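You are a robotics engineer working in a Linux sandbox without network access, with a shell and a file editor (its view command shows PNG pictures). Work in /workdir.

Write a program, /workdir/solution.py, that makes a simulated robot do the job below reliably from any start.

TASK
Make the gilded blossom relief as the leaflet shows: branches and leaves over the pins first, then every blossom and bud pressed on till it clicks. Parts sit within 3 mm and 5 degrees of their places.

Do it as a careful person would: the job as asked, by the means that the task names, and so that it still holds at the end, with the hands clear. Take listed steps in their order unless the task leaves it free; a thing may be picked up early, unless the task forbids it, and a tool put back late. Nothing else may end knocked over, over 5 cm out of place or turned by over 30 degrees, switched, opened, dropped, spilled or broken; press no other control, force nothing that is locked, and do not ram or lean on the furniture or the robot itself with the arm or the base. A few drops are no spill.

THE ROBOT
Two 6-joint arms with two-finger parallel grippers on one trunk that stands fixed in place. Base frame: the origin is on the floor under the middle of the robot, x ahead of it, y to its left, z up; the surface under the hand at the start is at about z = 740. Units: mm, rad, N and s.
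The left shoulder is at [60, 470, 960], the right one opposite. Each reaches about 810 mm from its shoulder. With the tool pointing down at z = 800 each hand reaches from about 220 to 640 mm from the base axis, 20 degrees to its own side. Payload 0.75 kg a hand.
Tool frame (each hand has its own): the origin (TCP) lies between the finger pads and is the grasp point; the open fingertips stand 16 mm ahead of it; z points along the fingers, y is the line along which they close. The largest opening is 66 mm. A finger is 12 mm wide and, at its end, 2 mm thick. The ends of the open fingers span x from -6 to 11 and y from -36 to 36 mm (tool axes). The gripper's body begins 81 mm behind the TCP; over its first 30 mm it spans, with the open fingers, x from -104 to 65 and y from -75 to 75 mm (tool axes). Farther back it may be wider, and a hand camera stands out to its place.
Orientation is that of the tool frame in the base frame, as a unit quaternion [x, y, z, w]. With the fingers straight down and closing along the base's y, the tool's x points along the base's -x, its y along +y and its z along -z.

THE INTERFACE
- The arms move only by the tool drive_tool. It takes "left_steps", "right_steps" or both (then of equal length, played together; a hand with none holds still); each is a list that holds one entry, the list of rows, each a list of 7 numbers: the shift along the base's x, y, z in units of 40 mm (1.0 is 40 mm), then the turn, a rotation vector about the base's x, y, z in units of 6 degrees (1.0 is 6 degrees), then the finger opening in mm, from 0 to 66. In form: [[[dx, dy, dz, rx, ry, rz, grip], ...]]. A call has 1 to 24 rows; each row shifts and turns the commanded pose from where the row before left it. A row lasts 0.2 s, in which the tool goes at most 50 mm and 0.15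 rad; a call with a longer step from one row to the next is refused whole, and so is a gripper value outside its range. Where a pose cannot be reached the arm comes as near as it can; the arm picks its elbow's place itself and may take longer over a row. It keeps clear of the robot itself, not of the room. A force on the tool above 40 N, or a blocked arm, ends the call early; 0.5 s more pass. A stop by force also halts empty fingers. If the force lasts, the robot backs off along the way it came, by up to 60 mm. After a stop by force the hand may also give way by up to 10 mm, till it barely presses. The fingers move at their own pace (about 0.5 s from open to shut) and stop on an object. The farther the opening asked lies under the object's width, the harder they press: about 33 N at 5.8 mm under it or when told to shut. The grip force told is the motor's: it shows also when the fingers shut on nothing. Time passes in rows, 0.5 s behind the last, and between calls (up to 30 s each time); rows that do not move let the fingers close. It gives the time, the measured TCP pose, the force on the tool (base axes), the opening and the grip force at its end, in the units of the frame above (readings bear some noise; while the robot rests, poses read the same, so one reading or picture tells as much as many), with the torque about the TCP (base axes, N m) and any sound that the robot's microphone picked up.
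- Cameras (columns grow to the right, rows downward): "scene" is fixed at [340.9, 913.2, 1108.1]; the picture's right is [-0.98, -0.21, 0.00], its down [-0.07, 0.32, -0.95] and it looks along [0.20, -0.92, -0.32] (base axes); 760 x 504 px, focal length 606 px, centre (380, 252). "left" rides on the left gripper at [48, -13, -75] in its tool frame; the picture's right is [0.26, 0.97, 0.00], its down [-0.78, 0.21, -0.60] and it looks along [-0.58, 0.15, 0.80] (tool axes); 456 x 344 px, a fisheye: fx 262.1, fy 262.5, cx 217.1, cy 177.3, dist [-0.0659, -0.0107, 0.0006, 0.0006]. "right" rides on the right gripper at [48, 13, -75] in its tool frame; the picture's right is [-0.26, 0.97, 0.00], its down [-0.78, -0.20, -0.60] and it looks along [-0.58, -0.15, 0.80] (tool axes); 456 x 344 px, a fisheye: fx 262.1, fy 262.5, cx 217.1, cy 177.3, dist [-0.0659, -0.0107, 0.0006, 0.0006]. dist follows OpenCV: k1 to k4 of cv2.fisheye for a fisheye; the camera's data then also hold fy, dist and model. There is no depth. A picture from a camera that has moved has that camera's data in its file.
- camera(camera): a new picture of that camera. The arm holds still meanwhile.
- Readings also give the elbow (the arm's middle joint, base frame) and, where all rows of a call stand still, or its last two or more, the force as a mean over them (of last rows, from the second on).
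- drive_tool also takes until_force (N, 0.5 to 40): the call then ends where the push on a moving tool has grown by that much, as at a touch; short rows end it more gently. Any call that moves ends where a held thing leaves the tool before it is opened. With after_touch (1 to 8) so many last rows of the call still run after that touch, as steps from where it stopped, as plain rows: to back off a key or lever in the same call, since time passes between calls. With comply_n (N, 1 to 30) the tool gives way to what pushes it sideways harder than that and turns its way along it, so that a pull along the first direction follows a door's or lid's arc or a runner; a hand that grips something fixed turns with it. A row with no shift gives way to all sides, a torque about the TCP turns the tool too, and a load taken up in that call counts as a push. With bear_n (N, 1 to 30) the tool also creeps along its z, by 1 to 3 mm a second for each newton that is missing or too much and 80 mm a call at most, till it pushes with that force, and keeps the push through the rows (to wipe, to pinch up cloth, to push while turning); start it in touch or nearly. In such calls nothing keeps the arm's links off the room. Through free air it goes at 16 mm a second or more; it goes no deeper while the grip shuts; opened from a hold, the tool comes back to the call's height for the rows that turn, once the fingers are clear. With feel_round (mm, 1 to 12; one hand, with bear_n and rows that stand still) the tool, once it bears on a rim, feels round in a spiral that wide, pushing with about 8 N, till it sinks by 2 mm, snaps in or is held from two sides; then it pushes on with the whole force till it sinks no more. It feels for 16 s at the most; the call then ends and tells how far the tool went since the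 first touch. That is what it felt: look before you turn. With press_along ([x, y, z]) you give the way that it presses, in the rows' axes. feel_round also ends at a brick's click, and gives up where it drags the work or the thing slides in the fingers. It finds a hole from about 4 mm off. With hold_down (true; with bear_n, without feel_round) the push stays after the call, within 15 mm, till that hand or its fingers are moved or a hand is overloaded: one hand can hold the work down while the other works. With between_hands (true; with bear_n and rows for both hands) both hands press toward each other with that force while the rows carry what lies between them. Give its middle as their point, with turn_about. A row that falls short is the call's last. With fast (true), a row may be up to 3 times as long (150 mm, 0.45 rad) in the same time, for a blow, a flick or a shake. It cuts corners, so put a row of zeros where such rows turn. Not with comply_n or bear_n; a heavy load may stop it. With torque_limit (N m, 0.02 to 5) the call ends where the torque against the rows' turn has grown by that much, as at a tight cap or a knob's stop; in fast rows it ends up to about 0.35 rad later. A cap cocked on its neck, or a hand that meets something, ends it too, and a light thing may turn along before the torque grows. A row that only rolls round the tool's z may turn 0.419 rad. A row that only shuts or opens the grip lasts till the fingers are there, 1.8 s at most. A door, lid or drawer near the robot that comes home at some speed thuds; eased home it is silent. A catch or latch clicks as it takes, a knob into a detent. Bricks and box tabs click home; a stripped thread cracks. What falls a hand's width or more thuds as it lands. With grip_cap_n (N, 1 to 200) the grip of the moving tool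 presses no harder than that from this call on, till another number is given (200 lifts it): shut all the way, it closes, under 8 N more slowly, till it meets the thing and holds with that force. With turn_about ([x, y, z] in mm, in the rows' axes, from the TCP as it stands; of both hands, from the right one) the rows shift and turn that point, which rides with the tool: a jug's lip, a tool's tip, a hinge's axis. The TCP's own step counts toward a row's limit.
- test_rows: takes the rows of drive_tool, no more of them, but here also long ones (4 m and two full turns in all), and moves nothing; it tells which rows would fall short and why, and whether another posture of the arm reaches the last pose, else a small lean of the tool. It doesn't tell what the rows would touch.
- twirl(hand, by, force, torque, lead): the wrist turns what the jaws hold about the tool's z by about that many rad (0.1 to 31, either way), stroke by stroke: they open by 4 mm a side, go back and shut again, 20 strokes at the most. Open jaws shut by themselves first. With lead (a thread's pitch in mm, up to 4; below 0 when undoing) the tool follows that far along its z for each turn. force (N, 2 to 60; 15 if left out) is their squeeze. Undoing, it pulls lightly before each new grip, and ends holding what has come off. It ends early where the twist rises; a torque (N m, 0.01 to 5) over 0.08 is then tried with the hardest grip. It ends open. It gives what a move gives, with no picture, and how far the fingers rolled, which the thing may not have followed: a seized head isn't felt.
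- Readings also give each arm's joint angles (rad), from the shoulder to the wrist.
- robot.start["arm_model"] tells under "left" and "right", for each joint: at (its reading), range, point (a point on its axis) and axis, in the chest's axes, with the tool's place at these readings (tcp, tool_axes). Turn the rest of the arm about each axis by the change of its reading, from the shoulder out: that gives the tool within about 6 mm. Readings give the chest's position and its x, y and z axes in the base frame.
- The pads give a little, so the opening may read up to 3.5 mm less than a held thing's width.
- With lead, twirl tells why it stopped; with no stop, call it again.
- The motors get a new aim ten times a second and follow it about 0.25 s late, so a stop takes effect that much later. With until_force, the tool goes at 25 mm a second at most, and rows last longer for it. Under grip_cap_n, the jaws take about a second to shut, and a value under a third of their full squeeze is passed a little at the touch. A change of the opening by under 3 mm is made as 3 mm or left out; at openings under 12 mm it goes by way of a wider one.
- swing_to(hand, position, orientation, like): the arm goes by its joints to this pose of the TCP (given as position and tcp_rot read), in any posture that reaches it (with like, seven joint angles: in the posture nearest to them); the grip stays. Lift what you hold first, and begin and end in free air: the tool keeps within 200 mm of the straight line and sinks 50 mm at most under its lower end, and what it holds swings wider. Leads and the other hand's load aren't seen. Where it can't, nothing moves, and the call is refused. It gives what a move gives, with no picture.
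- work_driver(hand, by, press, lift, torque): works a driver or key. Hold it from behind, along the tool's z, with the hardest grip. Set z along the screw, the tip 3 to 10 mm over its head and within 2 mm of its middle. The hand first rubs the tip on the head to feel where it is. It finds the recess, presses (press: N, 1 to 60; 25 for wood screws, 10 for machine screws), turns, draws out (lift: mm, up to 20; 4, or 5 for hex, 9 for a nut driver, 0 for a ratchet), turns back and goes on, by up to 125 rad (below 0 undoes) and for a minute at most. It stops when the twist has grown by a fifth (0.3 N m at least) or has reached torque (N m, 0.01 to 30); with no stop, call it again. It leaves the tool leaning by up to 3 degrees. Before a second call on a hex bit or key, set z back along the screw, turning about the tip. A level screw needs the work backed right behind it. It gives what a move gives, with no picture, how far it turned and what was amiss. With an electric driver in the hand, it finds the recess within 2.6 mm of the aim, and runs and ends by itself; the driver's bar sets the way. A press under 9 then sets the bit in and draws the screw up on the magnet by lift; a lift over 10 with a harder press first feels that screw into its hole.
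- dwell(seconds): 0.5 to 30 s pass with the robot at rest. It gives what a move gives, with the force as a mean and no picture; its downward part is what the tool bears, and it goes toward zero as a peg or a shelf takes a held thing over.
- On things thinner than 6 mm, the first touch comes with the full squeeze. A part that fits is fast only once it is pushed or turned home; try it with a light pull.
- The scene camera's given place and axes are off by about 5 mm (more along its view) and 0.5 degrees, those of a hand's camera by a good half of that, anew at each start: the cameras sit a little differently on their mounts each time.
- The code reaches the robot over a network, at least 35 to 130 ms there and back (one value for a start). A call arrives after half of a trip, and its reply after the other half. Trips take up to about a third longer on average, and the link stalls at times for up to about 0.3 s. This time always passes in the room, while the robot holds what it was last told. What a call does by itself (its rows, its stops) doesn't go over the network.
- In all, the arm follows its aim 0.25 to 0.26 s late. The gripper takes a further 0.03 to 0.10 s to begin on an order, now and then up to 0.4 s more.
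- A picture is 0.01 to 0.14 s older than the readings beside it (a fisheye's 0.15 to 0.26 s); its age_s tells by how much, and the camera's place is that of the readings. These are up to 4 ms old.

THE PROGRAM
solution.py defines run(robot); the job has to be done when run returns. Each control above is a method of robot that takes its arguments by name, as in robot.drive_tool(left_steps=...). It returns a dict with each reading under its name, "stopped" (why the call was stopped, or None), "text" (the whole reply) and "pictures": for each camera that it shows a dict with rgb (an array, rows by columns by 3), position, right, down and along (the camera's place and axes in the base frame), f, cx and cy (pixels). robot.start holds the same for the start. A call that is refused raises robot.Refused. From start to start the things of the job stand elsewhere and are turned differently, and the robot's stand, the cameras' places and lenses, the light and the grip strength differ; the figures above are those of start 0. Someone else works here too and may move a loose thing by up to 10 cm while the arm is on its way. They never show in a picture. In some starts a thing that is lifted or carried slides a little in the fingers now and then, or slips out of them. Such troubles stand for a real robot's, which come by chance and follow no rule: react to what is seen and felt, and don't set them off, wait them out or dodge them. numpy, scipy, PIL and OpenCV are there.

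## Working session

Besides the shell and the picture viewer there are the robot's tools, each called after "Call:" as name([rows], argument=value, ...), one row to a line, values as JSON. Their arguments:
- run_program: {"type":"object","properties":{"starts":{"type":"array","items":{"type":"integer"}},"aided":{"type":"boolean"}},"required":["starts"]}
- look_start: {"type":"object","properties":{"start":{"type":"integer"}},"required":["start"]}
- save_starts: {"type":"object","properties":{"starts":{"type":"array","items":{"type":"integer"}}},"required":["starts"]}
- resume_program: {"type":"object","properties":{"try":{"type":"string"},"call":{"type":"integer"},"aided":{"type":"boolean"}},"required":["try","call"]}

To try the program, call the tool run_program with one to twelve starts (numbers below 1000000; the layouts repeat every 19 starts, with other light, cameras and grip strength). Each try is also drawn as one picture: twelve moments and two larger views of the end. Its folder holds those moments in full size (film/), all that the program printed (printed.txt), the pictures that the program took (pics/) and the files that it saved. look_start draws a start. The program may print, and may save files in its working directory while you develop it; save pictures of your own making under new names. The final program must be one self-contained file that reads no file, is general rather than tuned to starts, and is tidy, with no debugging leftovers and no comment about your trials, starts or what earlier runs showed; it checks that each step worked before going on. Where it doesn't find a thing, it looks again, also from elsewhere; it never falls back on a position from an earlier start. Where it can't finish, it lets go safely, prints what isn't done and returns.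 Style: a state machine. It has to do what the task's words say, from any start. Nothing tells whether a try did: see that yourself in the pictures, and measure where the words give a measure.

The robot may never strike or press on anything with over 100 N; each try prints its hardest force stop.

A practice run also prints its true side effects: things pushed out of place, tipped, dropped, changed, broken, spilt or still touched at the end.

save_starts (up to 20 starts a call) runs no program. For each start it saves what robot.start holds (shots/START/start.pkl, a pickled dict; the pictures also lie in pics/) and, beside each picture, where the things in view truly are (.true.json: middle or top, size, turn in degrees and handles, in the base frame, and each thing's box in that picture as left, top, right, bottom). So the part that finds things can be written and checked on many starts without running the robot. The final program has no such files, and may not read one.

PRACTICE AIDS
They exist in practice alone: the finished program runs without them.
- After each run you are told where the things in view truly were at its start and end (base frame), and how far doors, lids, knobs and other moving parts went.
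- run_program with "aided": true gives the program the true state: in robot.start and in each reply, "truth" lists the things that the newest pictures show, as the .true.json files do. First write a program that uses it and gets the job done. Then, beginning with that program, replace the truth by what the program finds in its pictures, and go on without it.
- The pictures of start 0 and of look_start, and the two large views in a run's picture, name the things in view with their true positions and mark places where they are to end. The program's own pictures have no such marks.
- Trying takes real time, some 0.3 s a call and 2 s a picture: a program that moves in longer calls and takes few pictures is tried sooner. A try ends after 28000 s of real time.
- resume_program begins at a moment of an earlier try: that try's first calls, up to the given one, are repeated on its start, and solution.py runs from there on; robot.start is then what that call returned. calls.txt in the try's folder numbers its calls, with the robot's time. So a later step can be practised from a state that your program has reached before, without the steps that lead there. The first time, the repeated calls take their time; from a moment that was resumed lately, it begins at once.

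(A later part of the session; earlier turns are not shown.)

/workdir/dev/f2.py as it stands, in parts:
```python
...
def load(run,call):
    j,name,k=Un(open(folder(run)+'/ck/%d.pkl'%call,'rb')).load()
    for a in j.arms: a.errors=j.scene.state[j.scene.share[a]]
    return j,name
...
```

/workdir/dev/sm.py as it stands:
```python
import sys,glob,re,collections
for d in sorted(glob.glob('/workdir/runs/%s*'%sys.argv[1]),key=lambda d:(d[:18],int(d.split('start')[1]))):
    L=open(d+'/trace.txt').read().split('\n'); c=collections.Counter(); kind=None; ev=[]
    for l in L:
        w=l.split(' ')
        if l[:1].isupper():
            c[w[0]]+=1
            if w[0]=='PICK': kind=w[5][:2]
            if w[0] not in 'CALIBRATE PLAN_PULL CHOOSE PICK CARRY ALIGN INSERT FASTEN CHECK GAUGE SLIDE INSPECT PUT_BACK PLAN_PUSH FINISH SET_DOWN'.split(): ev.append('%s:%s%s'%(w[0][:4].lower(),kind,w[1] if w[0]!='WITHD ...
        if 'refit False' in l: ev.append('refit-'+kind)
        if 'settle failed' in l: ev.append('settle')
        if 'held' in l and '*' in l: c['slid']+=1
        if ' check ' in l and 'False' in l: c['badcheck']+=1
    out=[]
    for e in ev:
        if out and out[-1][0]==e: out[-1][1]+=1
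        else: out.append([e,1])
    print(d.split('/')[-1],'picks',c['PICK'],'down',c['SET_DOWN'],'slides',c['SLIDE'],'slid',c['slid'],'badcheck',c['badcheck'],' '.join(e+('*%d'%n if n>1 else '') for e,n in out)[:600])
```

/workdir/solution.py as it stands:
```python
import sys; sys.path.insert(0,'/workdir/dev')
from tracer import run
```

Call:
run_program(starts=[437,444])

```text
start 437: the program ran to its end; ended at 5560 s after 2282 calls; force stops 0; side effects: relief trunk on the floor; picture: runs/066_start437/film.png
truly, at the start (base frame, mm): gilded panel middle [536.0, -75.0, 758.0], turned -91.0 degrees; thick branch middle [387.0, 198.0, 744.0], turned -126.0 degrees; long branch middle [606.0, 191.0, 744.0], turned -132.0 degrees; forked branch middle [356.0, 370.0, 744.0], turned -98.0 degrees; bent branch middle [528.0, 211.0, 744.0], turned -83.0 degrees; leaf rosette middle [620.0, 125.0, 744.0], turned -111.0 degrees; leaf rosette middle [696.0, 197.0, 744.0], turned -66.0 degrees; leaf rosette middle [710.0, 306.0, 744.0], turned 0.0 degrees; white blossom middle [366.0, -298.0, 747.0], turned -85.0 degrees; white blossom middle [505.0, -373.0, 747.0], turned -57.0 degrees; white blossom middle [579.0, -425.0, 747.0], turned -44.0 degrees; white blossom middle [502.0, -548.0, 747.0], turned -11.0 degrees; white blossom middle [736.0, -284.0, 747.0], turned 12.0 degrees; pink blossom middle [442.0, -322.0, 747.0], turned 53.0 degrees; pink blossom middle [395.0, -411.0, 747.0], turned 94.0 degrees; pink blossom middle [614.0, -294.0, 747.0], turned 122.0 degrees
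truly, at the end (base frame, mm): gilded panel middle [538.0, -73.0, 758.0], turned -91.0 degrees; long branch middle [575.0, -137.0, 764.0], turned -91.0 degrees; forked branch middle [565.0, 4.0, 764.0], turned -91.0 degrees; bent branch middle [495.0, -132.0, 764.0], turned -91.0 degrees; leaf rosette middle [457.0, 274.0, 744.0], turned -46.0 degrees; leaf rosette middle [696.0, 197.0, 744.0], turned -66.0 degrees; leaf rosette middle [710.0, 306.0, 744.0], turned 0.0 degrees; white blossom middle [366.0, -298.0, 747.0], turned -85.0 degrees; white blossom middle [505.0, -373.0, 747.0], turned -57.0 degrees; white blossom middle [579.0, -425.0, 747.0], turned -44.0 degrees; white blossom middle [502.0, -548.0, 747.0], turned -11.0 degrees; white blossom middle [736.0, -284.0, 747.0], turned 12.0 degrees; pink blossom middle [442.0, -322.0, 747.0], turned 53.0 degrees; pink blossom middle [395.0, -411.0, 747.0], turned 94.0 degrees; pink blossom middle [614.0, -294.0, 747.0], turned 122.0 degrees; pink blossom middle [647.0, -399.0, 747.0], turned 124.0 degrees
Not done: too many tries went wrong; the thick branch at (-75, -52) is not fitted; the leaf rosette at (-20, 60) is not fitted; the leaf rosette at (85, 0) is not fitted; the leaf rosette at (-40, -87) is not fitted; the bud at (-20, 60) is not fitted; the bud at (85, 0) is not fitted; the bud at (-40, -87) is not fitted; the pink blossom at (-125, 36) is not fitted; the pink blossom at (-88, -5) is not fitted; the pink blossom at (20, 8) is not fitted; the pink blossom at (30, 85) is not fitted; the pink blossom at (90, -50) is not fitted; the white blossom at (-105, -70) is not fitted; the white blossom at (-75, 55) is not fitted; the white blossom at (-45, -35) is not fitted; the white blossom at (25, -55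) is not fitted; the white blossom at (75, 50) is not fitted.
calls 2282 views 608 clock 5559.6 cpu 1841 wall 4775

start 444: the program ran to its end; ended at 1281 s after 1098 calls; force stops 0; side effects: none; picture: runs/066_start444/film.png
truly, at the start (base frame, mm): gilded panel middle [495.0, 49.0, 758.0], turned -89.0 degrees; thick branch middle [436.0, 299.0, 744.0], turned -121.0 degrees; long branch middle [595.0, 317.0, 744.0], turned -124.0 degrees; forked branch middle [385.0, 481.0, 744.0], turned -89.0 degrees; bent branch middle [524.0, 327.0, 744.0], turned -112.0 degrees; leaf rosette middle [677.0, 100.0, 744.0], turned -59.0 degrees; leaf rosette middle [662.0, 250.0, 744.0], turned -88.0 degrees; leaf rosette middle [695.0, 389.0, 744.0], turned -69.0 degrees; white blossom middle [409.0, -205.0, 747.0], turned -92.0 degrees; white blossom middle [519.0, -253.0, 747.0], turned -42.0 degrees; white blossom middle [703.0, -312.0, 747.0], turned -50.0 degrees; white blossom middle [430.0, -340.0, 747.0], turned 8.0 degrees; white blossom middle [650.0, -221.0, 747.0], turned 48.0 degrees; pink blossom middle [369.0, -262.0, 747.0], turned 100.0 degrees; pink blossom middle [488.0, -348.0, 747.0], turned 107.0 degrees; pink blossom middle [510.0, -141.0, 747.0], turned 132.0 degrees
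truly, at the end (base frame, mm): gilded panel middle [493.0, 39.0, 758.0], turned -80.0 degrees; thick branch middle [419.0, 108.0, 764.0], turned -80.0 degrees; long branch middle [542.0, -16.0, 764.0], turned -80.0 degrees; forked branch middle [504.0, 120.0, 764.0], turned -80.0 degrees; bent branch middle [462.0, -28.0, 764.0], turned -80.0 degrees; leaf rosette middle [507.0, -45.0, 764.0], turned -140.0 degrees; leaf rosette middle [548.0, 69.0, 764.0], turned -139.0 degrees; leaf rosette middle [400.0, 63.0, 764.0], turned 160.0 degrees; white blossom middle [555.0, -26.0, 776.0], turned -8.0 degrees; white blossom middle [451.0, 78.0, 776.0], turned 64.0 degrees; white blossom middle [534.0, 123.0, 776.0], turned -8.0 degrees; white blossom middle [443.0, 6.0, 776.0], turned 64.0 degrees; white blossom middle [406.0, 131.0, 776.0], turned 137.0 degrees; pink blossom middle [459.0, -58.0, 776.0], turned -152.0 degrees; pink blossom middle [582.0, 24.0, 776.0], turned 136.0 degrees; pink blossom middle [504.0, 21.0, 776.0], turned -153.0 degrees
The relief is made.
calls 1098 views 182 clock 1281.2 cpu 65 wall 1206
```

```bash
cd /workdir/dev && cp solution_065.py ../solution.py; python3 sm.py 066; grep -n "^[A-Z]" ../runs/066_start437/trace.txt | head -70
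```

```text
066_start437 picks 14 down 7 slides 5 slid 1 badcheck 0 reco:lo#62 hunt:lo#62 reco:lo#113 hunt:lo#113 reco:th#236 hunt:th#236 reco:th#262 hunt:th#262 hunt:th#295 sear:th#381 refit-th hunt:th#528 sear:th#616 reco:be#896 hunt:be#896 sear:be#952 sear:be#1028 sear:be#1207 sear:be#1378 sear:be#1558 sear:be#1745 refit-th hunt:th#1783 sear:th#1874 sear:th#2044
066_start444 picks 24 down 4 slides 6 slid 5 badcheck 4 sear:None#51
1:CALIBRATE #0 t0 sb0
26:PLAN_PULL #51 t105 sb0
27:PICK #51 t105 sb0 left long branch [611 214 740] tilt 18 -> [485 325]
31:SET_DOWN #61 t120 sb0
33:RECOVER #62 t122 sb0
34:HUNT #62 t122 sb1
39:PLAN_PULL #73 t153 sb1
40:PICK #73 t153 sb1 left thick branch [392 191 741] tilt 0 -> [410 200]
44:SET_DOWN #85 t177 sb1
48:PLAN_PULL #100 t195 sb1
49:PICK #100 t195 sb1 left long branch [616 220 740] tilt 18 -> [485 325]
53:SET_DOWN #112 t211 sb1
55:RECOVER #113 t213 sb1
56:HUNT #113 t213 sb2
61:PLAN_PULL #124 t243 sb2
62:PICK #124 t243 sb2 left leaf rosette [623 125 740] tilt 25 -> [460 275]
68:SET_DOWN #143 t274 sb2
72:PLAN_PULL #158 t292 sb2
73:PICK #158 t292 sb2 left long branch [614 222 740] tilt 18 -> [510 400]
77:SET_DOWN #168 t308 sb2
81:PLAN_PULL #183 t326 sb2
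82:SLIDE #183 t326 sb2 right [-40. -87.] [-108 23 0] from [536.4 -73.2 740.2 -91.8] expect [433.0 -40.5] -86 tilt 18
87:PLAN_PULL #205 t358 sb2
88:SLIDE #205 t358 sb2 right [-40. -87.] [-69 19 0] from [430.1 -48.4 739.9 -88.3] expect [362.6 -25.8] -86 tilt 10
93:PLAN_PULL #223 t381 sb2
94:CHOOSE #223 t381 sb2
95:PICK #223 t381 sb2 left thick branch [409 200 740] tilt 0 -> thick branch at (-75, -52)
99:CARRY #234 t396 sb2
101:RECOVER #236 t401 sb2
102:HUNT #236 t401 sb3
106:PLAN_PULL #247 t430 sb3
107:PICK #247 t430 sb3 right thick branch [274 16 760] tilt 0 -> upright lean 180 w 13 cost 4.1
111:SET_DOWN #260 t460 sb3
114:RECOVER #262 t464 sb3
115:HUNT #262 t464 sb4
121:PLAN_PULL #272 t485 sb4
122:PICK #272 t485 sb4 left thick branch [340 -58 760] tilt 0 -> upright lean 179 w 15 cost 6.9
126:SET_DOWN #282 t507 sb4
132:HUNT #295 t528 sb5
174:SEARCH #381 t732 sb5
252:PLAN_PULL #524 t1134 sb5
253:PICK #524 t1134 sb5 right thick branch [399 -187 756] tilt 0 -> upright lean 121 w 9 cost 8.0
255:HUNT #528 t1148 sb6
281:SEARCH #616 t1385 sb6
378:PLAN_PULL #808 t1925 sb8
379:CHOOSE #808 t1925 sb8
380:PICK #808 t1925 sb8 left long branch [511 402 738] tilt 18 -> long branch at (48, 29)
384:CARRY #821 t1948 sb8
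385:ALIGN #823 t1953 sb8
388:INSERT #830 t1958 sb8
389:FASTEN #840 t1968 sb8
392:CHECK #845 t1973 sb8
394:CHOOSE #848 t1975 sb0
395:PICK #848 t1975 sb0 left forked branch [360 376 739] tilt 0 -> forked branch at (-82, 25)
399:CARRY #857 t1986 sb0
400:ALIGN #859 t1990 sb0
403:INSERT #865 t1995 sb0
404:FASTEN #877 t2007 sb0
407:CHECK #882 t2011 sb0
409:CHOOSE #885 t2013 sb0
410:PICK #885 t2013 sb0 left bent branch [521 212 739] tilt 18 -> bent branch at (58, -52)
414:CARRY #895 t2027 sb0
416:RECOVER #896 t2029 sb0
417:HUNT #896 t2029 sb1
424:PLAN_PULL #906 t2053 sb1
425:CHOOSE #906 t2053 sb1
426:PICK #906 t2053 sb1 left bent branch [546 217 739] tilt 18 -> bent branch at (58, -52)
430:CARRY #916 t2069 sb1
431:ALIGN #918 t2074 sb1
434:CARRY #920 t2074 sb2
```

View /workdir/runs/066_start437/film.png

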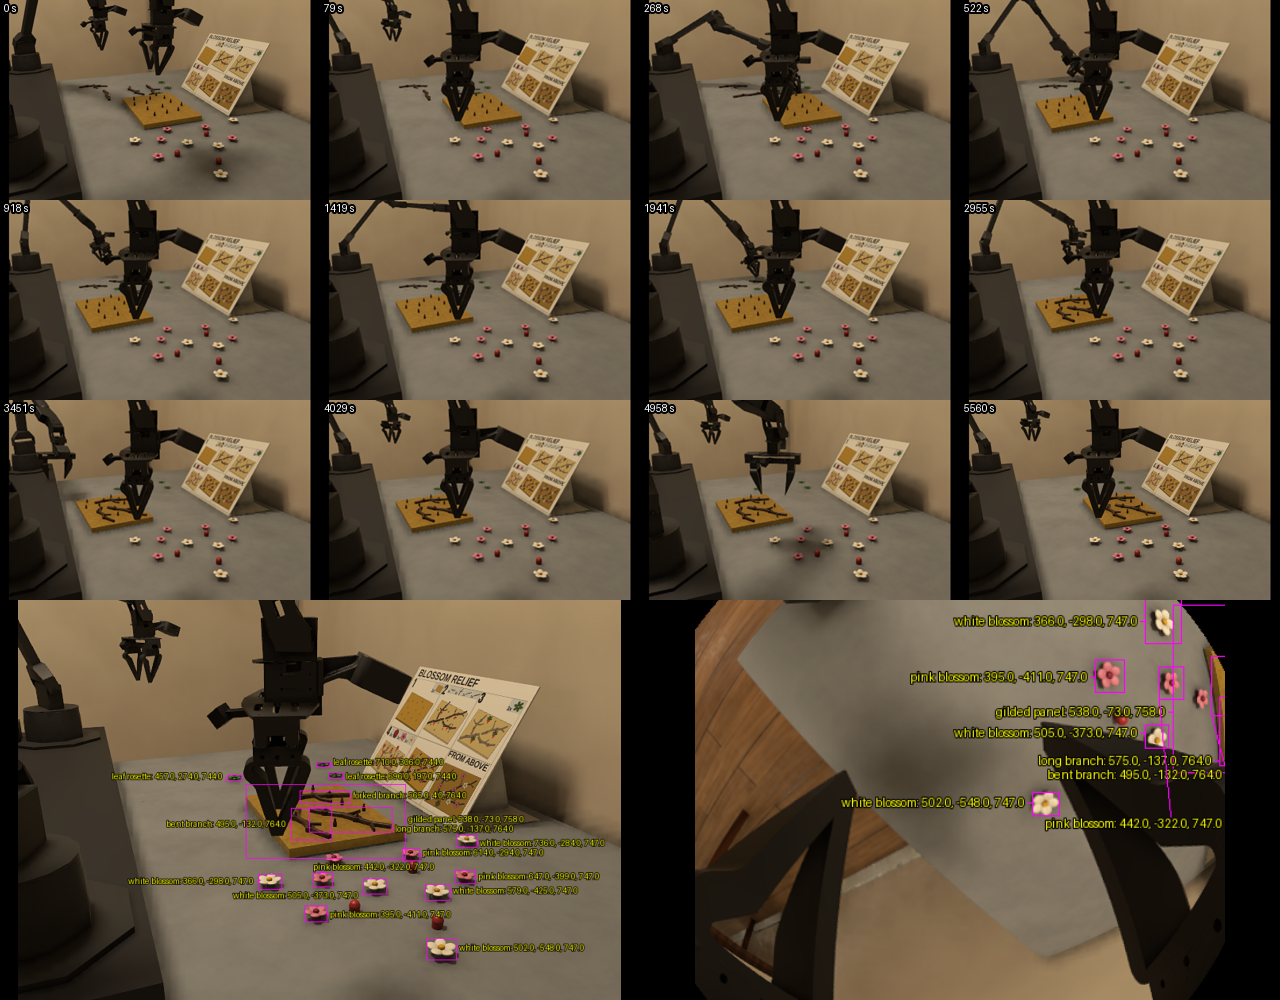

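```bash
cd /workdir/dev && sed -n 27,135p ../runs/066_start437/trace.txt | cut -c1-220; sed -n 258,266p ../runs/066_start437/calls.txt | cut -c1-300
```

```text
PICK #51 t105 sb0 left long branch [611 214 740] tilt 18 -> [485 325]
  v17 refit True 0.94 393 [-0.2 0.2 0.2 2.9 3.7 -1.4]
  v18 refit True 0.84 273 [0.3 -0.1 0.2 0.5 0.5 -0.6]
    shut 10.1
SET_DOWN #61 t120 sb0
   #62 drive_tool stopped in row 4 (left hand): the held thing left the tool; the commanded pose is now the measured one []
RECOVER #62 t122 sb0
HUNT #62 t122 sb1
  v19 fallen1 long branch: 0.96 275 [616 222 -3] lean 0 | 0.43 131 [598 228 33] lean 84
  v21 panel False 0.83 25 [536.9 -73.8 740.2 -91.8]  
  v21 fallen2 long branch: 0.94 733 [616 220 -2] lean 0 | 0.32 247 [612 221 9] lean 172
  ADDED long branch [616 220 743] lean 0 floor 0.0 
PLAN_PULL #73 t153 sb1
PICK #73 t153 sb1 left thick branch [392 191 741] tilt 0 -> [410 200]
  v22 refit True 0.94 296 [0.1 -0.0 -0.1 0.5 0.3 -0.5]
  v23 refit True 0.78 307 [0.3 -0.2 0.0 0.0 0.2 -0.4]
    shut 12.6
SET_DOWN #85 t177 sb1
  v24 held 0.89 306 w12.6 [0.7 -0.0 0.1 -0.3 0.3 -0.2]
    F[-5 3 2] F[-5 3 3]
  v25 refit True 0.93 290 [-0.0 0.1 0.4 -0.6 -0.1 -0.2]
PLAN_PULL #100 t195 sb1
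PICK #100 t195 sb1 left long branch [616 220 740] tilt 18 -> [485 325]
  v26 refit True 0.94 399 [-0.2 0.1 -0.0 -0.3 -1.6 -1.5]
  v27 refit True 0.81 277 [0.1 0.1 -0.0 0.8 -0.5 -2.3]
    shut 10.1
SET_DOWN #112 t211 sb1
   #113 drive_tool stopped in row 3 (left hand): the held thing left the tool; the commanded pose is now the measured one []
RECOVER #113 t213 sb1
HUNT #113 t213 sb2
  v28 fallen1 long branch: 0.97 280 [616 223 -4] lean 0 | 0.49 146 [600 218 28] lean 86
  v30 panel False 0.76 22 [536.4 -73.2 740.2 -91.8]  
  v30 fallen2 long branch: 0.96 746 [614 222 -2] lean 0 | 0.30 235 [612 223 6] lean 176
  ADDED long branch [614 222 743] lean 0 floor 0.0 
PLAN_PULL #124 t243 sb2
PICK #124 t243 sb2 left leaf rosette [623 125 740] tilt 25 -> [460 275]
  v31 refit True 0.93 149 [0.0 0.2 0.1 -0.9 -0.4 -1.0]
  v32 refit True 0.87 172 [-0.1 0.3 0.3 1.1 -1.0 -0.4]
    shut 35.3
    shut 35.7
    shut 33.2
SET_DOWN #143 t274 sb2
  v33 held 0.79 161 w33.2 [0.4 -0.2 0.4 0.2 2.1 0.3]
    F[-4 3 2] F[-4 3 3]
  v34 refit True 0.88 143 [0.2 0.1 -0.1 -0.6 -0.8 -0.7]
PLAN_PULL #158 t292 sb2
PICK #158 t292 sb2 left long branch [614 222 740] tilt 18 -> [510 400]
  v35 refit True 0.92 389 [-0.0 0.0 -0.3 0.4 -0.2 -1.4]
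  v36 refit True 0.87 269 [0.3 0.0 0.4 -0.4 -0.5 -1.0]
    shut 10.1
SET_DOWN #168 t308 sb2
  v37 held 0.94 254 w10.1 [0.6 -0.4 0.5 1.3 1.0 -0.1]
    F[-4 1 2] F[1 -1 3]
  v38 refit True 0.96 400 [-0.4 0.2 -0.2 -0.2 1.5 -1.4]
PLAN_PULL #183 t326 sb2
SLIDE #183 t326 sb2 right [-40. -87.] [-108 23 0] from [536.4 -73.2 740.2 -91.8] expect [433.0 -40.5] -86 tilt 18
  v39 panel True 0.99 283 [535.9 -74.5 740.0 -91.6] [-0.1 0.1 0.1 0.9 -0.9 0.4] 
    shut 6.6
    [11 9 -6]w7 [12 6 -4]w7 [10 2 -2]w7 [10 2 -2]w7 [11 5 -4]w7 [8 4 -5]w7 [11 6 -6]w7 [8 7 -7]w7 [9 7 -7]w7
  v40 panel True 0.98 365 [430.1 -48.4 739.9 -88.3] [-0.0 0.1 -2.8 7.2 -2.5 0.7] 
PLAN_PULL #205 t358 sb2
SLIDE #205 t358 sb2 right [-40. -87.] [-69 19 0] from [430.1 -48.4 739.9 -88.3] expect [362.6 -25.8] -86 tilt 10
  v41 panel True 0.99 344 [429.4 -48.4 740.0 -88.3] [0.0 0.2 -0.1 -1.1 -0.7 1.2] 
    shut 6.6
    [4 1 -4]w7 [6 0 -2]w7 [9 2 -3]w7 [9 4 -3]w7 [7 4 -3]w7 [9 9 -3]w7
  v42 panel True 0.98 373 [358.5 -25.0 739.9 -87.1] [0.0 0.2 -0.9 0.8 0.4 1.3] 
PLAN_PULL #223 t381 sb2
CHOOSE #223 t381 sb2
PICK #223 t381 sb2 left thick branch [409 200 740] tilt 0 -> thick branch at (-75, -52)
  v43 refit True 0.88 278 [-0.0 0.0 0.0 0.5 0.1 -0.4]
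  v44 refit True 0.73 277 [-0.0 0.0 0.0 -0.4 0.6 -0.6]
    shut 12.9
CARRY #234 t396 sb2
   #236 drive_tool stopped in row 9 (left hand): the held thing left the tool; the commanded pose is now the measured one []
RECOVER #236 t401 sb2
HUNT #236 t401 sb3
  v45 fallen1 thick branch: 0.83 181 [275 16 32] lean 168 | 0.78 175 [274 15 30] lean 158
  v47 fallen2 thick branch: 0.84 486 [274 16 29] lean 180 | 0.46 254 [280 20 29] lean 90
  ADDED tumbled thick branch [274 16 764] lean 180 floor 19.9 panel
PLAN_PULL #247 t430 sb3
PICK #247 t430 sb3 right thick branch [274 16 760] tilt 0 -> upright lean 180 w 13 cost 4.1
  v48 refit True 0.94 295 [0.9 0.4 0.4 0.5 0.9 0.8]
  v49 refit True 0.86 295 [-0.0 -0.5 -0.0 -0.8 -1.5 -0.6]
    shut 11.5
SET_DOWN #260 t460 sb3
    landing [435 -575 740] n 1 tilt 63 lean 117 [-0.41 -0.46 1.20 0.08 1.92 -1.19]
   #262 drive_tool stopped in row 5 (right hand): the held thing left the tool; the commanded pose is now the measured one []
RECOVER #262 t464 sb3
HUNT #262 t464 sb4
  v50 panel True 0.92 224 [360.3 -26.1 740.4 -87.1] [0.1 0.0 0.3 1.8 2.4 0.8] 
  v50 fallen1 thick branch: 0.94 81 [344 -62 32] lean 174 | 0.64 68 [345 -63 26] lean 13
  v51 panel True 0.93 370 [358.7 -24.4 740.2 -86.9] [-0.1 0.1 0.1 -2.3 -2.3 -0.3] 
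  v52 fallen2 thick branch: 0.97 536 [340 -58 29] lean 179 | 0.83 458 [340 -58 28] lean 160
  ADDED tumbled thick branch [340 -58 764] lean 179 floor 20.0 panel
PLAN_PULL #272 t485 sb4
PICK #272 t485 sb4 left thick branch [340 -58 760] tilt 0 -> upright lean 179 w 15 cost 6.9
  v53 refit True 0.95 295 [0.5 -1.6 -0.3 1.1 -0.1 -0.2]
  v54 refit True 0.84 290 [0.3 -0.1 -0.0 -0.6 0.1 -0.2]
    shut 13.6
SET_DOWN #282 t507 sb4
    landing [510 525 740] n 1 tilt 75 lean 105 [-0.03 -0.38 0.98 0.93 1.85 1.47]
  v55 held 0.78 221 w13.6 [-1.8 -0.1 0.3 0.5 0.2 -0.8]
    landing [510 525 740] n 1 tilt 49 lean 129 [-0.14 -0.67 1.68 1.56 0.65 2.73]
    F[1 0 1] F[-5 1 2]
   #294 drive_tool None ['heard: thud']
HUNT #295 t528 sb5
  v56 panel False 0.00 0 [358.6 -24.2 740.2 -86.9]  
  v56 fallen1 thick branch: 0.35 28 [506 406 6] lean 38 | 0.27 18 [508 403 10] lean 173
  v57 panel False 0.00 0 [358.6 -24.2 740.2 -86.9]  
258 458.4 s drive_tool
259 459.4 s drive_tool
260 460.4 s drive_tool
261 461.8 s drive_tool
262 463.8 s drive_tool
263 466.4 s drive_tool
264 466.5 s camera
265 467.3 s drive_tool
266 476.5 s drive_tool
```

```bash
cd /workdir/dev && cat m2.py; ls ../runs/066_start437/pics | sed -n 1,80p | tr '\n' ' '
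```

```text
import sys,glob,os,cv2,numpy as np
run,lo,hi=sys.argv[1],int(sys.argv[2]),int(sys.argv[3]); cols=int(sys.argv[4]) if len(sys.argv)>4 else 8; out=sys.argv[5] if len(sys.argv)>5 else 'a.png'
fs=[f for f in sorted(glob.glob('../runs/%s/pics/*t.png'%run),key=lambda f:int(os.path.basename(f).split('_')[0])) if lo<=int(os.path.basename(f).split('_')[0])<=hi]
w=1760//cols; h=w*344//456; T=[]
for f in fs:
    t=cv2.resize(cv2.imread(f),(w,h),interpolation=cv2.INTER_AREA); cv2.putText(t,os.path.basename(f)[:-4],(2,12),0,.42,(0,255,0),1); T.append(t)
T+=[T[0]*0]*(-len(T)%cols)
cv2.imwrite(out,np.vstack([np.hstack(T[i:i+cols]) for i in range(0,len(T),cols)])); print(len(fs))
000_left.json 000_left.png 000_right.json 000_right.png 000_scene.json 000_scene.png 003_left.json 003_left.png 007_left.json 007_left.png 012_left.json 012_left.png 016_left.json 016_left.png 021_right.json 021_right.png 025_right.json 025_right.png 029_right.json 029_right.png 033_right.json 033_right.png 036_right.json 036_right.png 040_right.json 040_right.png 044_right.json 044_right.png 048_right.json 048_right.png 053_left.json 053_left.png 057_left.json 057_left.png 061_left.json 061_left.png 065_left.json 065_left.png 069_left.json 069_left.png 072_left.json 072_left.png 083_left.json 083_left.png 087_left.json 087_left.png 092_left.json 092_left.png 097_left.json 097_left.png 1007_left.json 1007_left.png 100_left.json 100_left.png 1013_left.json 1013_left.png 1016_left.json 1016_left.png 1019_left.json 1019_left.png 1022_left.json 1022_left.png 1025_left.json 1025_left.png 1028_left.json 1028_left.png 1031_left.json 1031_left.png 1034_left.json 1034_left.png 1037_left.json 1037_left.png 1041_left.json 1041_left.png 1044_left.json 1044_left.png 1047_left.json 1047_left.png 1050_left.json 1050_left.png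 
```

```bash
cd /workdir/dev && python3 m2.py 066_start437 270 312 4 a.png; grep -n "def landing" -B2 -A48 src/f_plan.py; grep -n "SPOTS\|TABLE_" src/*.py
```

```text
8
409-                    yield spot
410-
411:    def landing(self, errand, hold):
412-        """The tool's poses that put a held part down: on the errand's spot, on another, or else where it lay."""
413-        arm, grip, columns = errand.arm, errand.grip, self.columns()
414-        way = way_down(hold.kind, inv(hold.pose), grip.width)[0]
415-        planned = [] if errand.spot is None else [errand.spot]
416-        others = self.free_spots(Part(hold.kind, errand.part.pose), arm, arm, [self.scene.panel])
417-        for number, spot in enumerate(chain(planned, islice(others, 600))):
418-            tool = self.best_turn(arm, hold.kind, way[0], grip, spot, columns)[1]
419-            if tool is not None:
420-                errand.spot = tool @ inv(way[0])
421-                worst = max(self.cost(arm, errand.spot @ tool, grip, columns) for tool in way)
422-                if worst < (TIGHT if number < len(planned) else 5 + number / 10):
423-                    return [errand.spot @ tool for tool in way]
424-        errand.spot = errand.taken_with @ hold.pose
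425-        return [errand.taken_with]
426-
427-    def clearing(self, panel_poses, setbacks):
428-        """The parts that lie in the panel's way, and an errand that takes one of them aside."""
429-        parts = [part for part in self.scene.parts if not self.scene.on_panel(part.pose[:3, 3])
430-                 and gap_to_panel(discs_of(part.kind, part.pose), panel_poses) < 20]
431-        for part in parts:
432-            gentle = np.where([[grip.tilt < STEEPEST_FITTING for grip in grips_for(part.kind)]] * 2, 0, np.inf)
433-            errand = self.detour(part, self.taking(part, setbacks), gentle, panel_poses)
434-            if errand:
435-                return parts, errand
436-        return parts, None
437-
438-    def pull(self, goal):
439-        """The stroke on a pin that brings the panel nearest to a pose."""
440-        panel, ways = self.scene.panel, []
441-        for pin in PINS:
442-            covers = [place.kind for place in self.scene.places if place.filled is not None and place.sits_on(pin)]
443-            if not any(kind in CLICKING for kind in covers):
444-                ways += [(pin, move, apply(panel, [*pin, 30.5 if covers else 22]), move)
445-                         for move in fan(apply(goal, [*pin, 0]) - apply(panel, [*pin, 0]), 110)]
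446-        return self.best_stroke(ways, goal, True)
447-
448-    def push(self, goal):
449-        """The stroke on an edge that brings the panel nearest to a pose."""
450-        panel, ways = self.scene.panel, []
451-        wanted = (inv(panel) @ goal)[:2, 3]
452-        for inward, along in np.array([[(0, 1), (1, 0)], [(1, 0), (0, 1)], [(-1, 0), (0, 1)]]):
453-            ahead, normal = max(wanted @ inward, 0), panel[:3, :2] @ inward
454-            moves = fan(ahead * normal + np.clip(wanted @ along, -.4 * ahead, .4 * ahead) * panel[:3, :2] @ along, 80)
455-            for share in np.linspace(-.8, .8, 17):
456-                handle = (share * along - inward) * HALF_PANEL
457-                start = apply(panel, [*handle, 11]) - (PUSH_GAP + 8) * normal
458-                ways += [(handle, move, start, normal) for move in moves if move @ normal > .9 * norm(move)]
459-        return self.best_stroke(ways, goal, False)
```

View /workdir/dev/a.png

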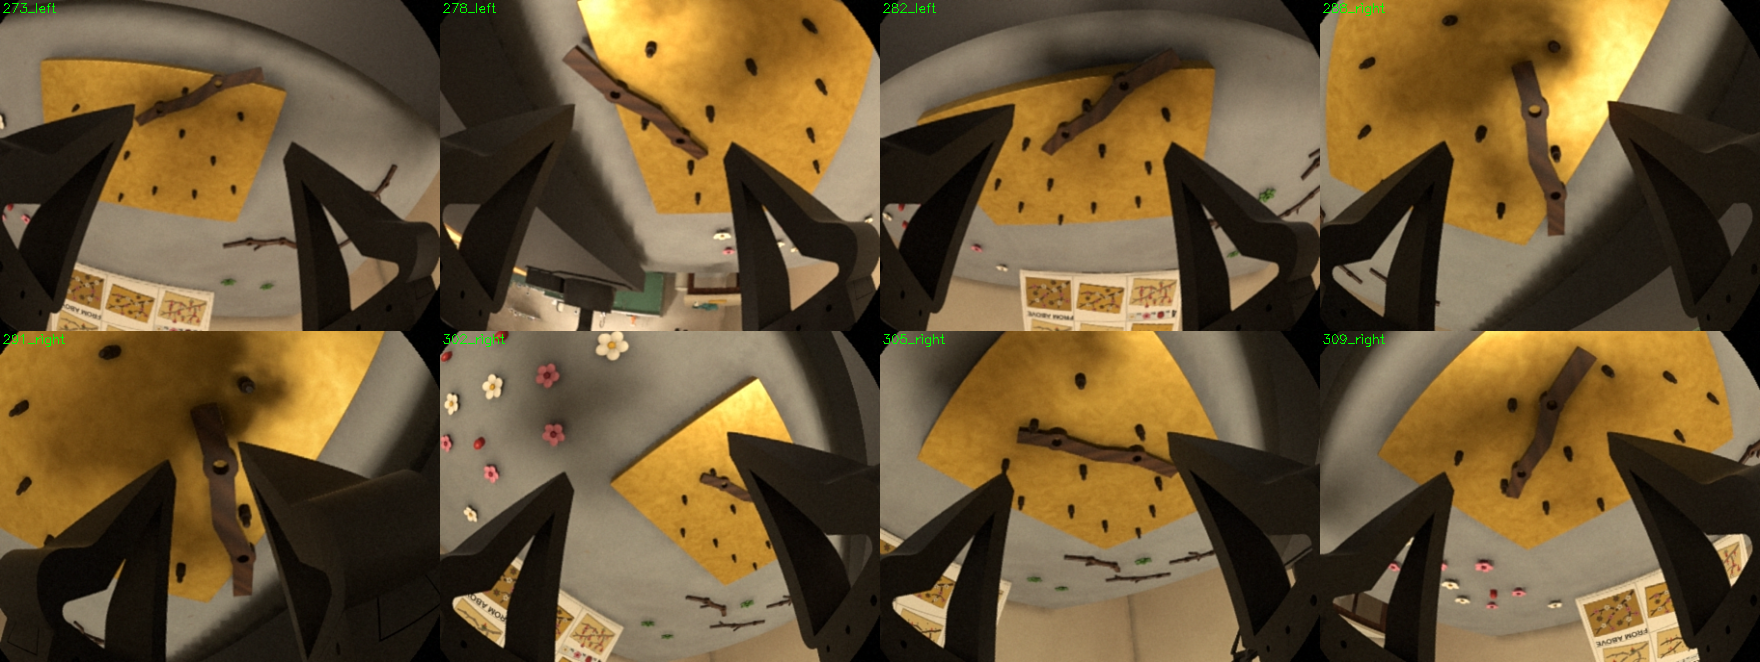

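```bash
cd /workdir/dev && python3 m2.py 066_start437 310 362 4 a.png; sed -n 330,410p src/f_plan.py; grep -n "def way_down" -A40 src/*.py
```

```text
10

    def detour(self, part, take, put, panel_poses):
        """An errand to a spot from which the part can be taken again with one of the grips that `put` allows."""
        if take.min() == np.inf or put.min() == np.inf:
            return None
        taker = self.arms[take.min(1).argmin()]
        putter = self.arms[(put.min(1) + .01 * np.minimum(take.min(1), 50)).argmin()]
        for spot in islice(self.free_spots(part, taker, putter, panel_poses), 60):
            there = self.costs(part.kind, spot, part)
            if (take + there).min() < take.min() + 20 and (put + there).min() < put.min() + 20:
                return self.errand(part, take + there, spot=spot)
        return None

    def dragging(self, part):
        """An arm and two tool poses, in a part's axes, between which the fingertips draw it out to be gripped."""
        columns, starts, ends = self.columns(part), [], []
        for arm, (x, y, radius, top) in product(self.arms, discs_of(part.kind, part.pose)[::3]):
            for share, swing, tilt in product((0, .35, .6, .8), (0, .6, -.6, 1.2, -1.2, 1.8, -1.8), DRAG_TILTS):
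                heading = arm.bearing((x, y)) + swing
                point = [x, y, top] - share * radius * rz(heading)[:, 0]
                grip, eased = (Grip(point, heading, lean, top, 0, 40 * share, 4) for lean in (tilt, min(tilt, .75)))
                starts.append((grip.cost + self.cost(arm, grip.tool, grip, columns), arm, grip.tool, eased.tool))
        cost, arm, start, eased = min(starts, key=first)
        own = [grip.cost for grip in grips_for(part.kind)]
        for way, length in product(CIRCLE[::2], (12, 22, 40, 60)):
            moves = [shift(*way * step, 0) for step in np.linspace(0, length, 6)]
            jam = np.diff([self.jam(part.kind, move @ part.pose, columns) for move in moves]).clip(0).sum()
            if jam < 5 and self.strain(arm, moves[-1] @ eased) < np.inf:
                grasp = (self.costs(part.kind, moves[-1] @ part.pose, part) + own).min()
                ends.append((min(grasp, 2 * TIGHT) + 5 * jam + self.chance.uniform(0, 3), moves[-1] @ eased))
        if not ends or cost == np.inf:
            return None
        return arm, inv(part.pose) @ start, inv(part.pose) @ min(ends, key=first)[1]

    def sweep(self, arm, grip, far_part, columns, setbacks):
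        """The cost of raking a part in with a grip on the branch, and the part's poses on the way."""
        ways, spot, obstacles = [], far_part.pose[:2, 3], np.vstack([columns, LEAFLET_ZONE])
        for turn in np.arange(-.9, 1, .1):
            length = RAKE_GAP + min((arm.distance(spot) - EASY_REACH) / np.cos(turn), 150)
            start = flat(*spot, self.scene.table, arm.bearing(spot) + np.pi + turn)
            way = [start @ shift(step, 0, 0) for step in (0, *np.linspace(4, length, 4))]
            strains = [self.cost(arm, pose @ grip.raking @ grip.tool, grip, columns) for pose in way]
            jams = [self.jam(RAKE, pose @ grip.raking, obstacles) + self.jam(far_part.kind, pose, obstacles)
                    for pose in way]
            cost = np.mean(strains) + np.mean(jams) + self.jam(RAKE, start @ grip.raking, obstacles)
            ways.append((cost + (turn / .4) ** 2 + 2 * self.shuffle(setbacks), way))
        return min(ways, key=first)

    def raking(self, branch, far_part, setbacks):
        """An errand that takes the branch by one end to rake a far part in, or else lays it where that can be done."""
        columns, take = self.columns(branch, far_part), self.taking(branch, setbacks)
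        put = np.array([[np.inf if grip.raking is None else self.sweep(arm, grip, far_part, columns, setbacks)[0]
                         for grip in grips_for(RAKE)] for arm in self.arms])
        if self.scene.on_panel(branch.pose[:3, 3]) or (take + put).min() >= put.min() + TIGHT + 40:
            return self.detour(branch, take, put, [self.scene.panel])
        return self.errand(branch, take + put, far_part=far_part)

    def jam(self, kind, pose, columns):
        """How far a part at a pose overlaps other things, the panel's edge and the stand."""
        discs = discs_of(kind, pose)
        edge = abs((abs(apply(inv(self.scene.panel), discs[:, :3])[:, :2]) - HALF_PANEL).max(1))
        overlaps = discs[:, 2] - edge, -gaps_between(discs, columns), STAND_FRONT + discs[:, 2] - discs[:, 0]
        return sum(overlap.max(initial=0) for overlap in overlaps)

    def free_spots(self, part, taker, putter, panel_poses):
        """Poses on the table with room round them, those that suit both arms first."""
        def trouble(point):
            reaches = np.array([taker.distance(point), putter.distance(point)])
            return (((reaches - 450) / 60) ** 2).sum() + norm(point - part.pose[:3, 3]) / 100

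        columns = self.columns(part)
        points = [np.array([x, y, self.scene.table]) for x in range(260, 590, 25) for y in range(-575, 600, 25)]
        for point in sorted(points, key=trouble):
            swing = taker.bearing(point) - taker.bearing(part.pose[:3, 3])
            for turn in (0, .8, -.8, 1.6, -1.6, 2.4, -2.4, np.pi) if len(part.kind.turns) == 1 else (0,):
                spot = flat(*point, yaw_of(part.pose) + swing + turn)
                discs = discs_of(part.kind, spot)
                if (gaps_between(discs, columns).min() > 30 and gap_to_panel(discs, panel_poses) > 45
                        and discs[:, 0].min() > 225):
                    yield spot

src/f_plan.py:129:def way_down(kind, tool, width):
src/f_plan.py-130-    """The tool's poses that put a held part down as nearly upright as the hand's bulk allows, and the lean left.
src/f_plan.py-131-
src/f_plan.py-132-    A branch that is held upside down by one end is stood on the other, and swivels down between the pads."""
src/f_plan.py-133-    axis = np.cross(tool[:3, 2], -UP)
src/f_plan.py-134-    axis, hand, pinch = axis / (norm(axis) + 1e-9), hand_points(width + 12), apply(tool, TIP)
src/f_plan.py-135-    for lean in np.arange(0, np.pi, 3 * DEG):
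src/f_plan.py-136-        up = expm(axis * lean)[2]
src/f_plan.py-137-        heights, tilt = kind.skin @ up, np.arccos(np.clip(-up @ tool[:3, 2], -1, 1))
src/f_plan.py-138-        lift = max(heights.min() - (apply(tool, hand) @ up - 5 * (hand[:, 2] < -60)).min(), 0)
src/f_plan.py-139-        if lift < 4 and tilt < 76 * DEG:
src/f_plan.py-140-            break
src/f_plan.py-141-    swivels = kind in BRANCHES and lean > .2 and abs(axis @ tool[:3, 1]) > .9 and heights.max() < pinch @ up + 25
src/f_plan.py-142-    foot, way = kind.skin[heights.argmin()], []
src/f_plan.py-143-    for share in np.linspace(0, 1, 8) if swivels else [0]:
src/f_plan.py-144-        point = [*foot[:2], lift] + expm(axis * lean * (1 - share)) @ (pinch - foot)
src/f_plan.py-145-        way.append(frame(expm(axis * (lean + (tilt - 30 * DEG) * share)) @ tool[:3, :3], point) @ shift(-TIP))
src/f_plan.py-146-    return way, 0 if swivels else lean
src/f_plan.py-147-
src/f_plan.py-148-
src/f_plan.py-149-class Errand:
src/f_plan.py-150-    """An arm takes a part with a grip: to its place, to a spot on the table as it lies, to rake in a far part,
src/f_plan.py-151-    or else to set it upright."""
src/f_plan.py-152-
src/f_plan.py-153-    def __init__(self, arm, part, grip, place=None, spot=None, far_part=None):
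src/f_plan.py-154-        self.arm, self.part, self.grip = arm, part, grip
src/f_plan.py-155-        self.place, self.spot, self.far_part = place, spot, far_part
src/f_plan.py-156-        self.kind = part.kind.upright if spot is None else part.kind
src/f_plan.py-157-        self.taken_with = None
src/f_plan.py-158-
src/f_plan.py-159-    def take(self):
src/f_plan.py-160-        """The hold on the part, now that the fingers have shut on it."""
src/f_plan.py-161-        self.taken_with = self.arm.tool()
src/f_plan.py-162-        attitude = self.part.kind.attitude @ inv(self.kind.attitude)
src/f_plan.py-163-        return Hold(self.kind, inv(self.taken_with) @ self.part.pose @ self.grip.snug @ attitude)
src/f_plan.py-164-
src/f_plan.py-165-
src/f_plan.py-166-class Stroke:
src/f_plan.py-167-    """An arm leads a point of the panel along a line: a pin between the fingers, or an edge before them."""
src/f_plan.py-168-
src/f_plan.py-169-    def __init__(self, arm, tool, handle, move, panel, pinched):
```

View /workdir/dev/a.png

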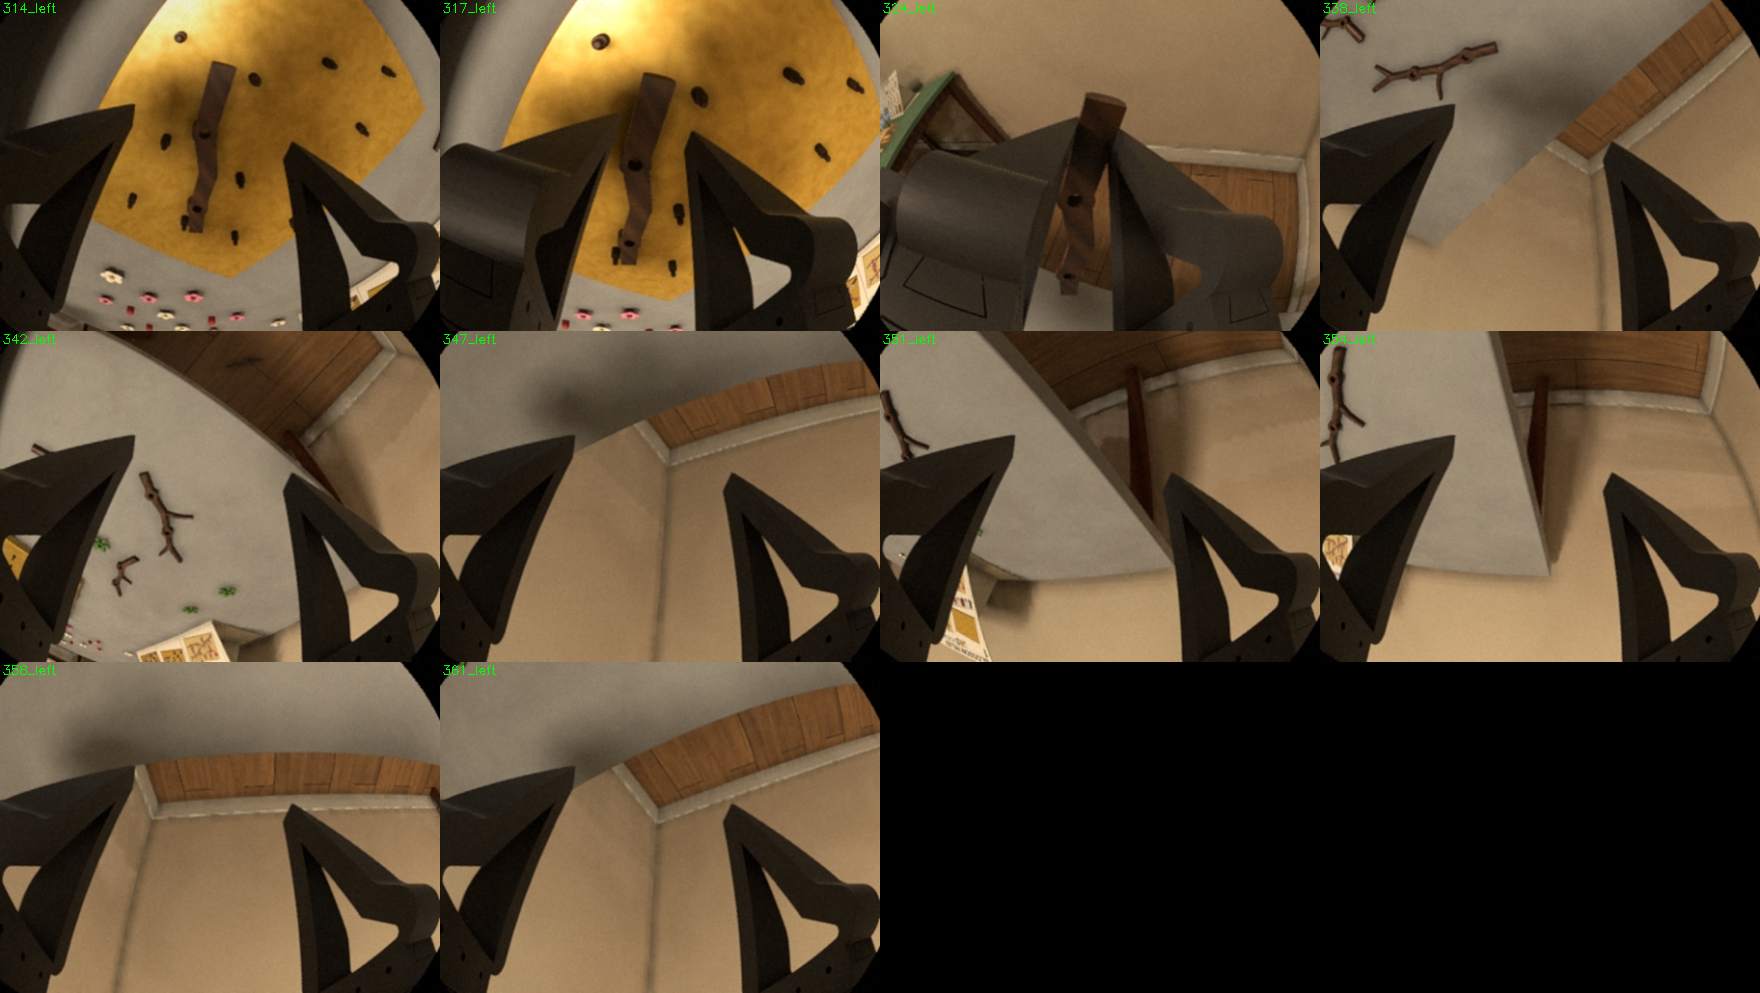

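```bash
cd /workdir/dev; ls ../shots | head -50 | tr '\n' ' '; echo; python3 - <<'EOF'
import json,glob,os
for s in range(19):
    fs=glob.glob('/workdir/shots/%d/**/*.true.json'%s,recursive=True)
    things={}
    for f in fs:
        d=json.load(open(f))
        for t in (d if isinstance(d,list) else d.get('things',[])):
            things[(t.get('name'),tuple(t.get('middle',t.get('top'))))]=t
    p=[t for (n,m),t in things.items() if 'panel' in n]
    ys=[m[1] for (n,m) in things]
    print(s,len(things),p and (p[0].get('middle'),p[0].get('turn',p[0].get('turned'))),min(ys),max(ys), sorted({n for n,m in things if not any(k in n for k in ('branch','blossom','leaf r','bud','panel'))}))
EOF
ls ../runs | tail -30 | tr '\n' ' '; cat ../runs/066_start437/pics/342_left.json | head -c 900; grep -n "class Picture" -A45 src/c_vision.py
```

```text
0 1 10 11 12 13 14 15 16 17 18 2 200 201 202 203 204 205 206 207 208 209 210 211 212 213 214 215 216 217 218 219 220 221 222 223 224 225 226 227 228 229 230 231 232 233 234 235 236 237 
060_start427 060_start428 060_start429 060_start430 060_start431 060_start432 060_start433 060_start434 060_start435 061_start427 062_start427 063_start427 064_start418 064_start427 064_start429 064_start435 065_start436 065_start437 065_start438 065_start439 065_start440 065_start441 065_start442 065_start443 065_start444 065_start445 065_start446 065_start447 066_start437 066_start444 {"position": [429.3, 621.6, 1011.7], "right": [0.7377, 0.6717, -0.0676], "down": [0.5389, -0.5255, 0.6583], "along": [0.4066, -0.5221, -0.7497], "f": 262.1, "cx": 217.1, "cy": 177.3, "fy": 262.5, "dist": [-0.0659, -0.0107, 0.0006, 0.0006], "model": "fisheye", "age_s": 0.18}25:class Picture:
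26-    """A picture of a hand's fisheye camera. Bodies are pairs of solids and a pose in the camera's axes."""
27-
28-    def __init__(self, data):
29-        self.rgb = np.asarray(data['rgb'])
30-        self.size = np.array(self.rgb.shape[1::-1])
31-        u, _, vt = np.linalg.svd(np.array([data['right'], data['down'], data['along']], float).T)
32-        self.told = frame(u @ vt, data['position'])
33-        self.focal = np.array([data['f'], data['fy']])
34-        self.centre = np.array([data['cx'], data['cy']])
35-        self.lens = np.r_[data['dist'][::-1], 1]
36-        self.shades = shades(self.rgb)
37-        self.light = (self.rgb.astype(np.float32) / 255) ** 2.2 * 255
38-        self.hidden = np.zeros(self.size[::-1] * 2, bool)
39-
40-    def project(self, points):
41-        off = np.maximum(np.hypot(points[..., 0], points[..., 1]), 1e-9)
42-        angle = np.minimum(np.arctan2(off, points[..., 2]), 1.6)
43-        return points[..., :2] * (angle * np.polyval(self.lens, angle ** 2) / off)[..., None] * self.focal + self.centre
44-
45-    def shows(self, pixels):
46-        """Which pixels lie within the lens's circle and aren't hidden."""
47-        inside = ((pixels > 4) & (pixels < self.size - 5)).all(-1) & (norm(pixels - self.size / 2) < 236)
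48-        return inside & ~self.lookup(self.hidden, pixels)
49-
50-    def lookup(self, fine, pixels):
51-        """Reads an image of twice the picture's resolution."""
52-        at = np.clip(np.round(pixels * 2 + .5).astype(int), 0, self.size * 2 - 1)
53-        return fine[at[..., 1], at[..., 0]]
54-
55-    def outlines(self, bodies, own=False):
56-        """For each solid in front of the camera: its distance, `own`, its material, its rim and the rim's pixels."""
57-        found = []
58-        for solids, pose in bodies:
59-            eye = inv(pose)[:3, 3]
60-            for solid in solids:
61-                middle = apply(pose, solid.middle)
62-                if middle[2] + solid.radius < .5 * norm(middle):
63-                    continue
64-                rim = solid.rim(eye)
65-                rim = np.vstack([rim, rim[:1]])
66-                rays = (rim - eye) / norm(rim - eye)[:, None]
67-                way = np.r_[0, np.cumsum(norm(np.diff(rays, axis=0)) + 1e-9)] * self.focal[0]
68-                steps = np.linspace(0, way[-1], max(12, int(way[-1] / (5 if solid.radius > 100 else 1.6))), False)
69-                rim = np.stack([np.interp(steps, way, column) for column in rim.T], 1)
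70-                found.append((norm(solid.key - eye), own, MATERIAL[solid.colour], rim,Traceback (most recent call last):
  File "<stdin>", line 8, in <module>
TypeError: 'NoneType' object is not iterable
```

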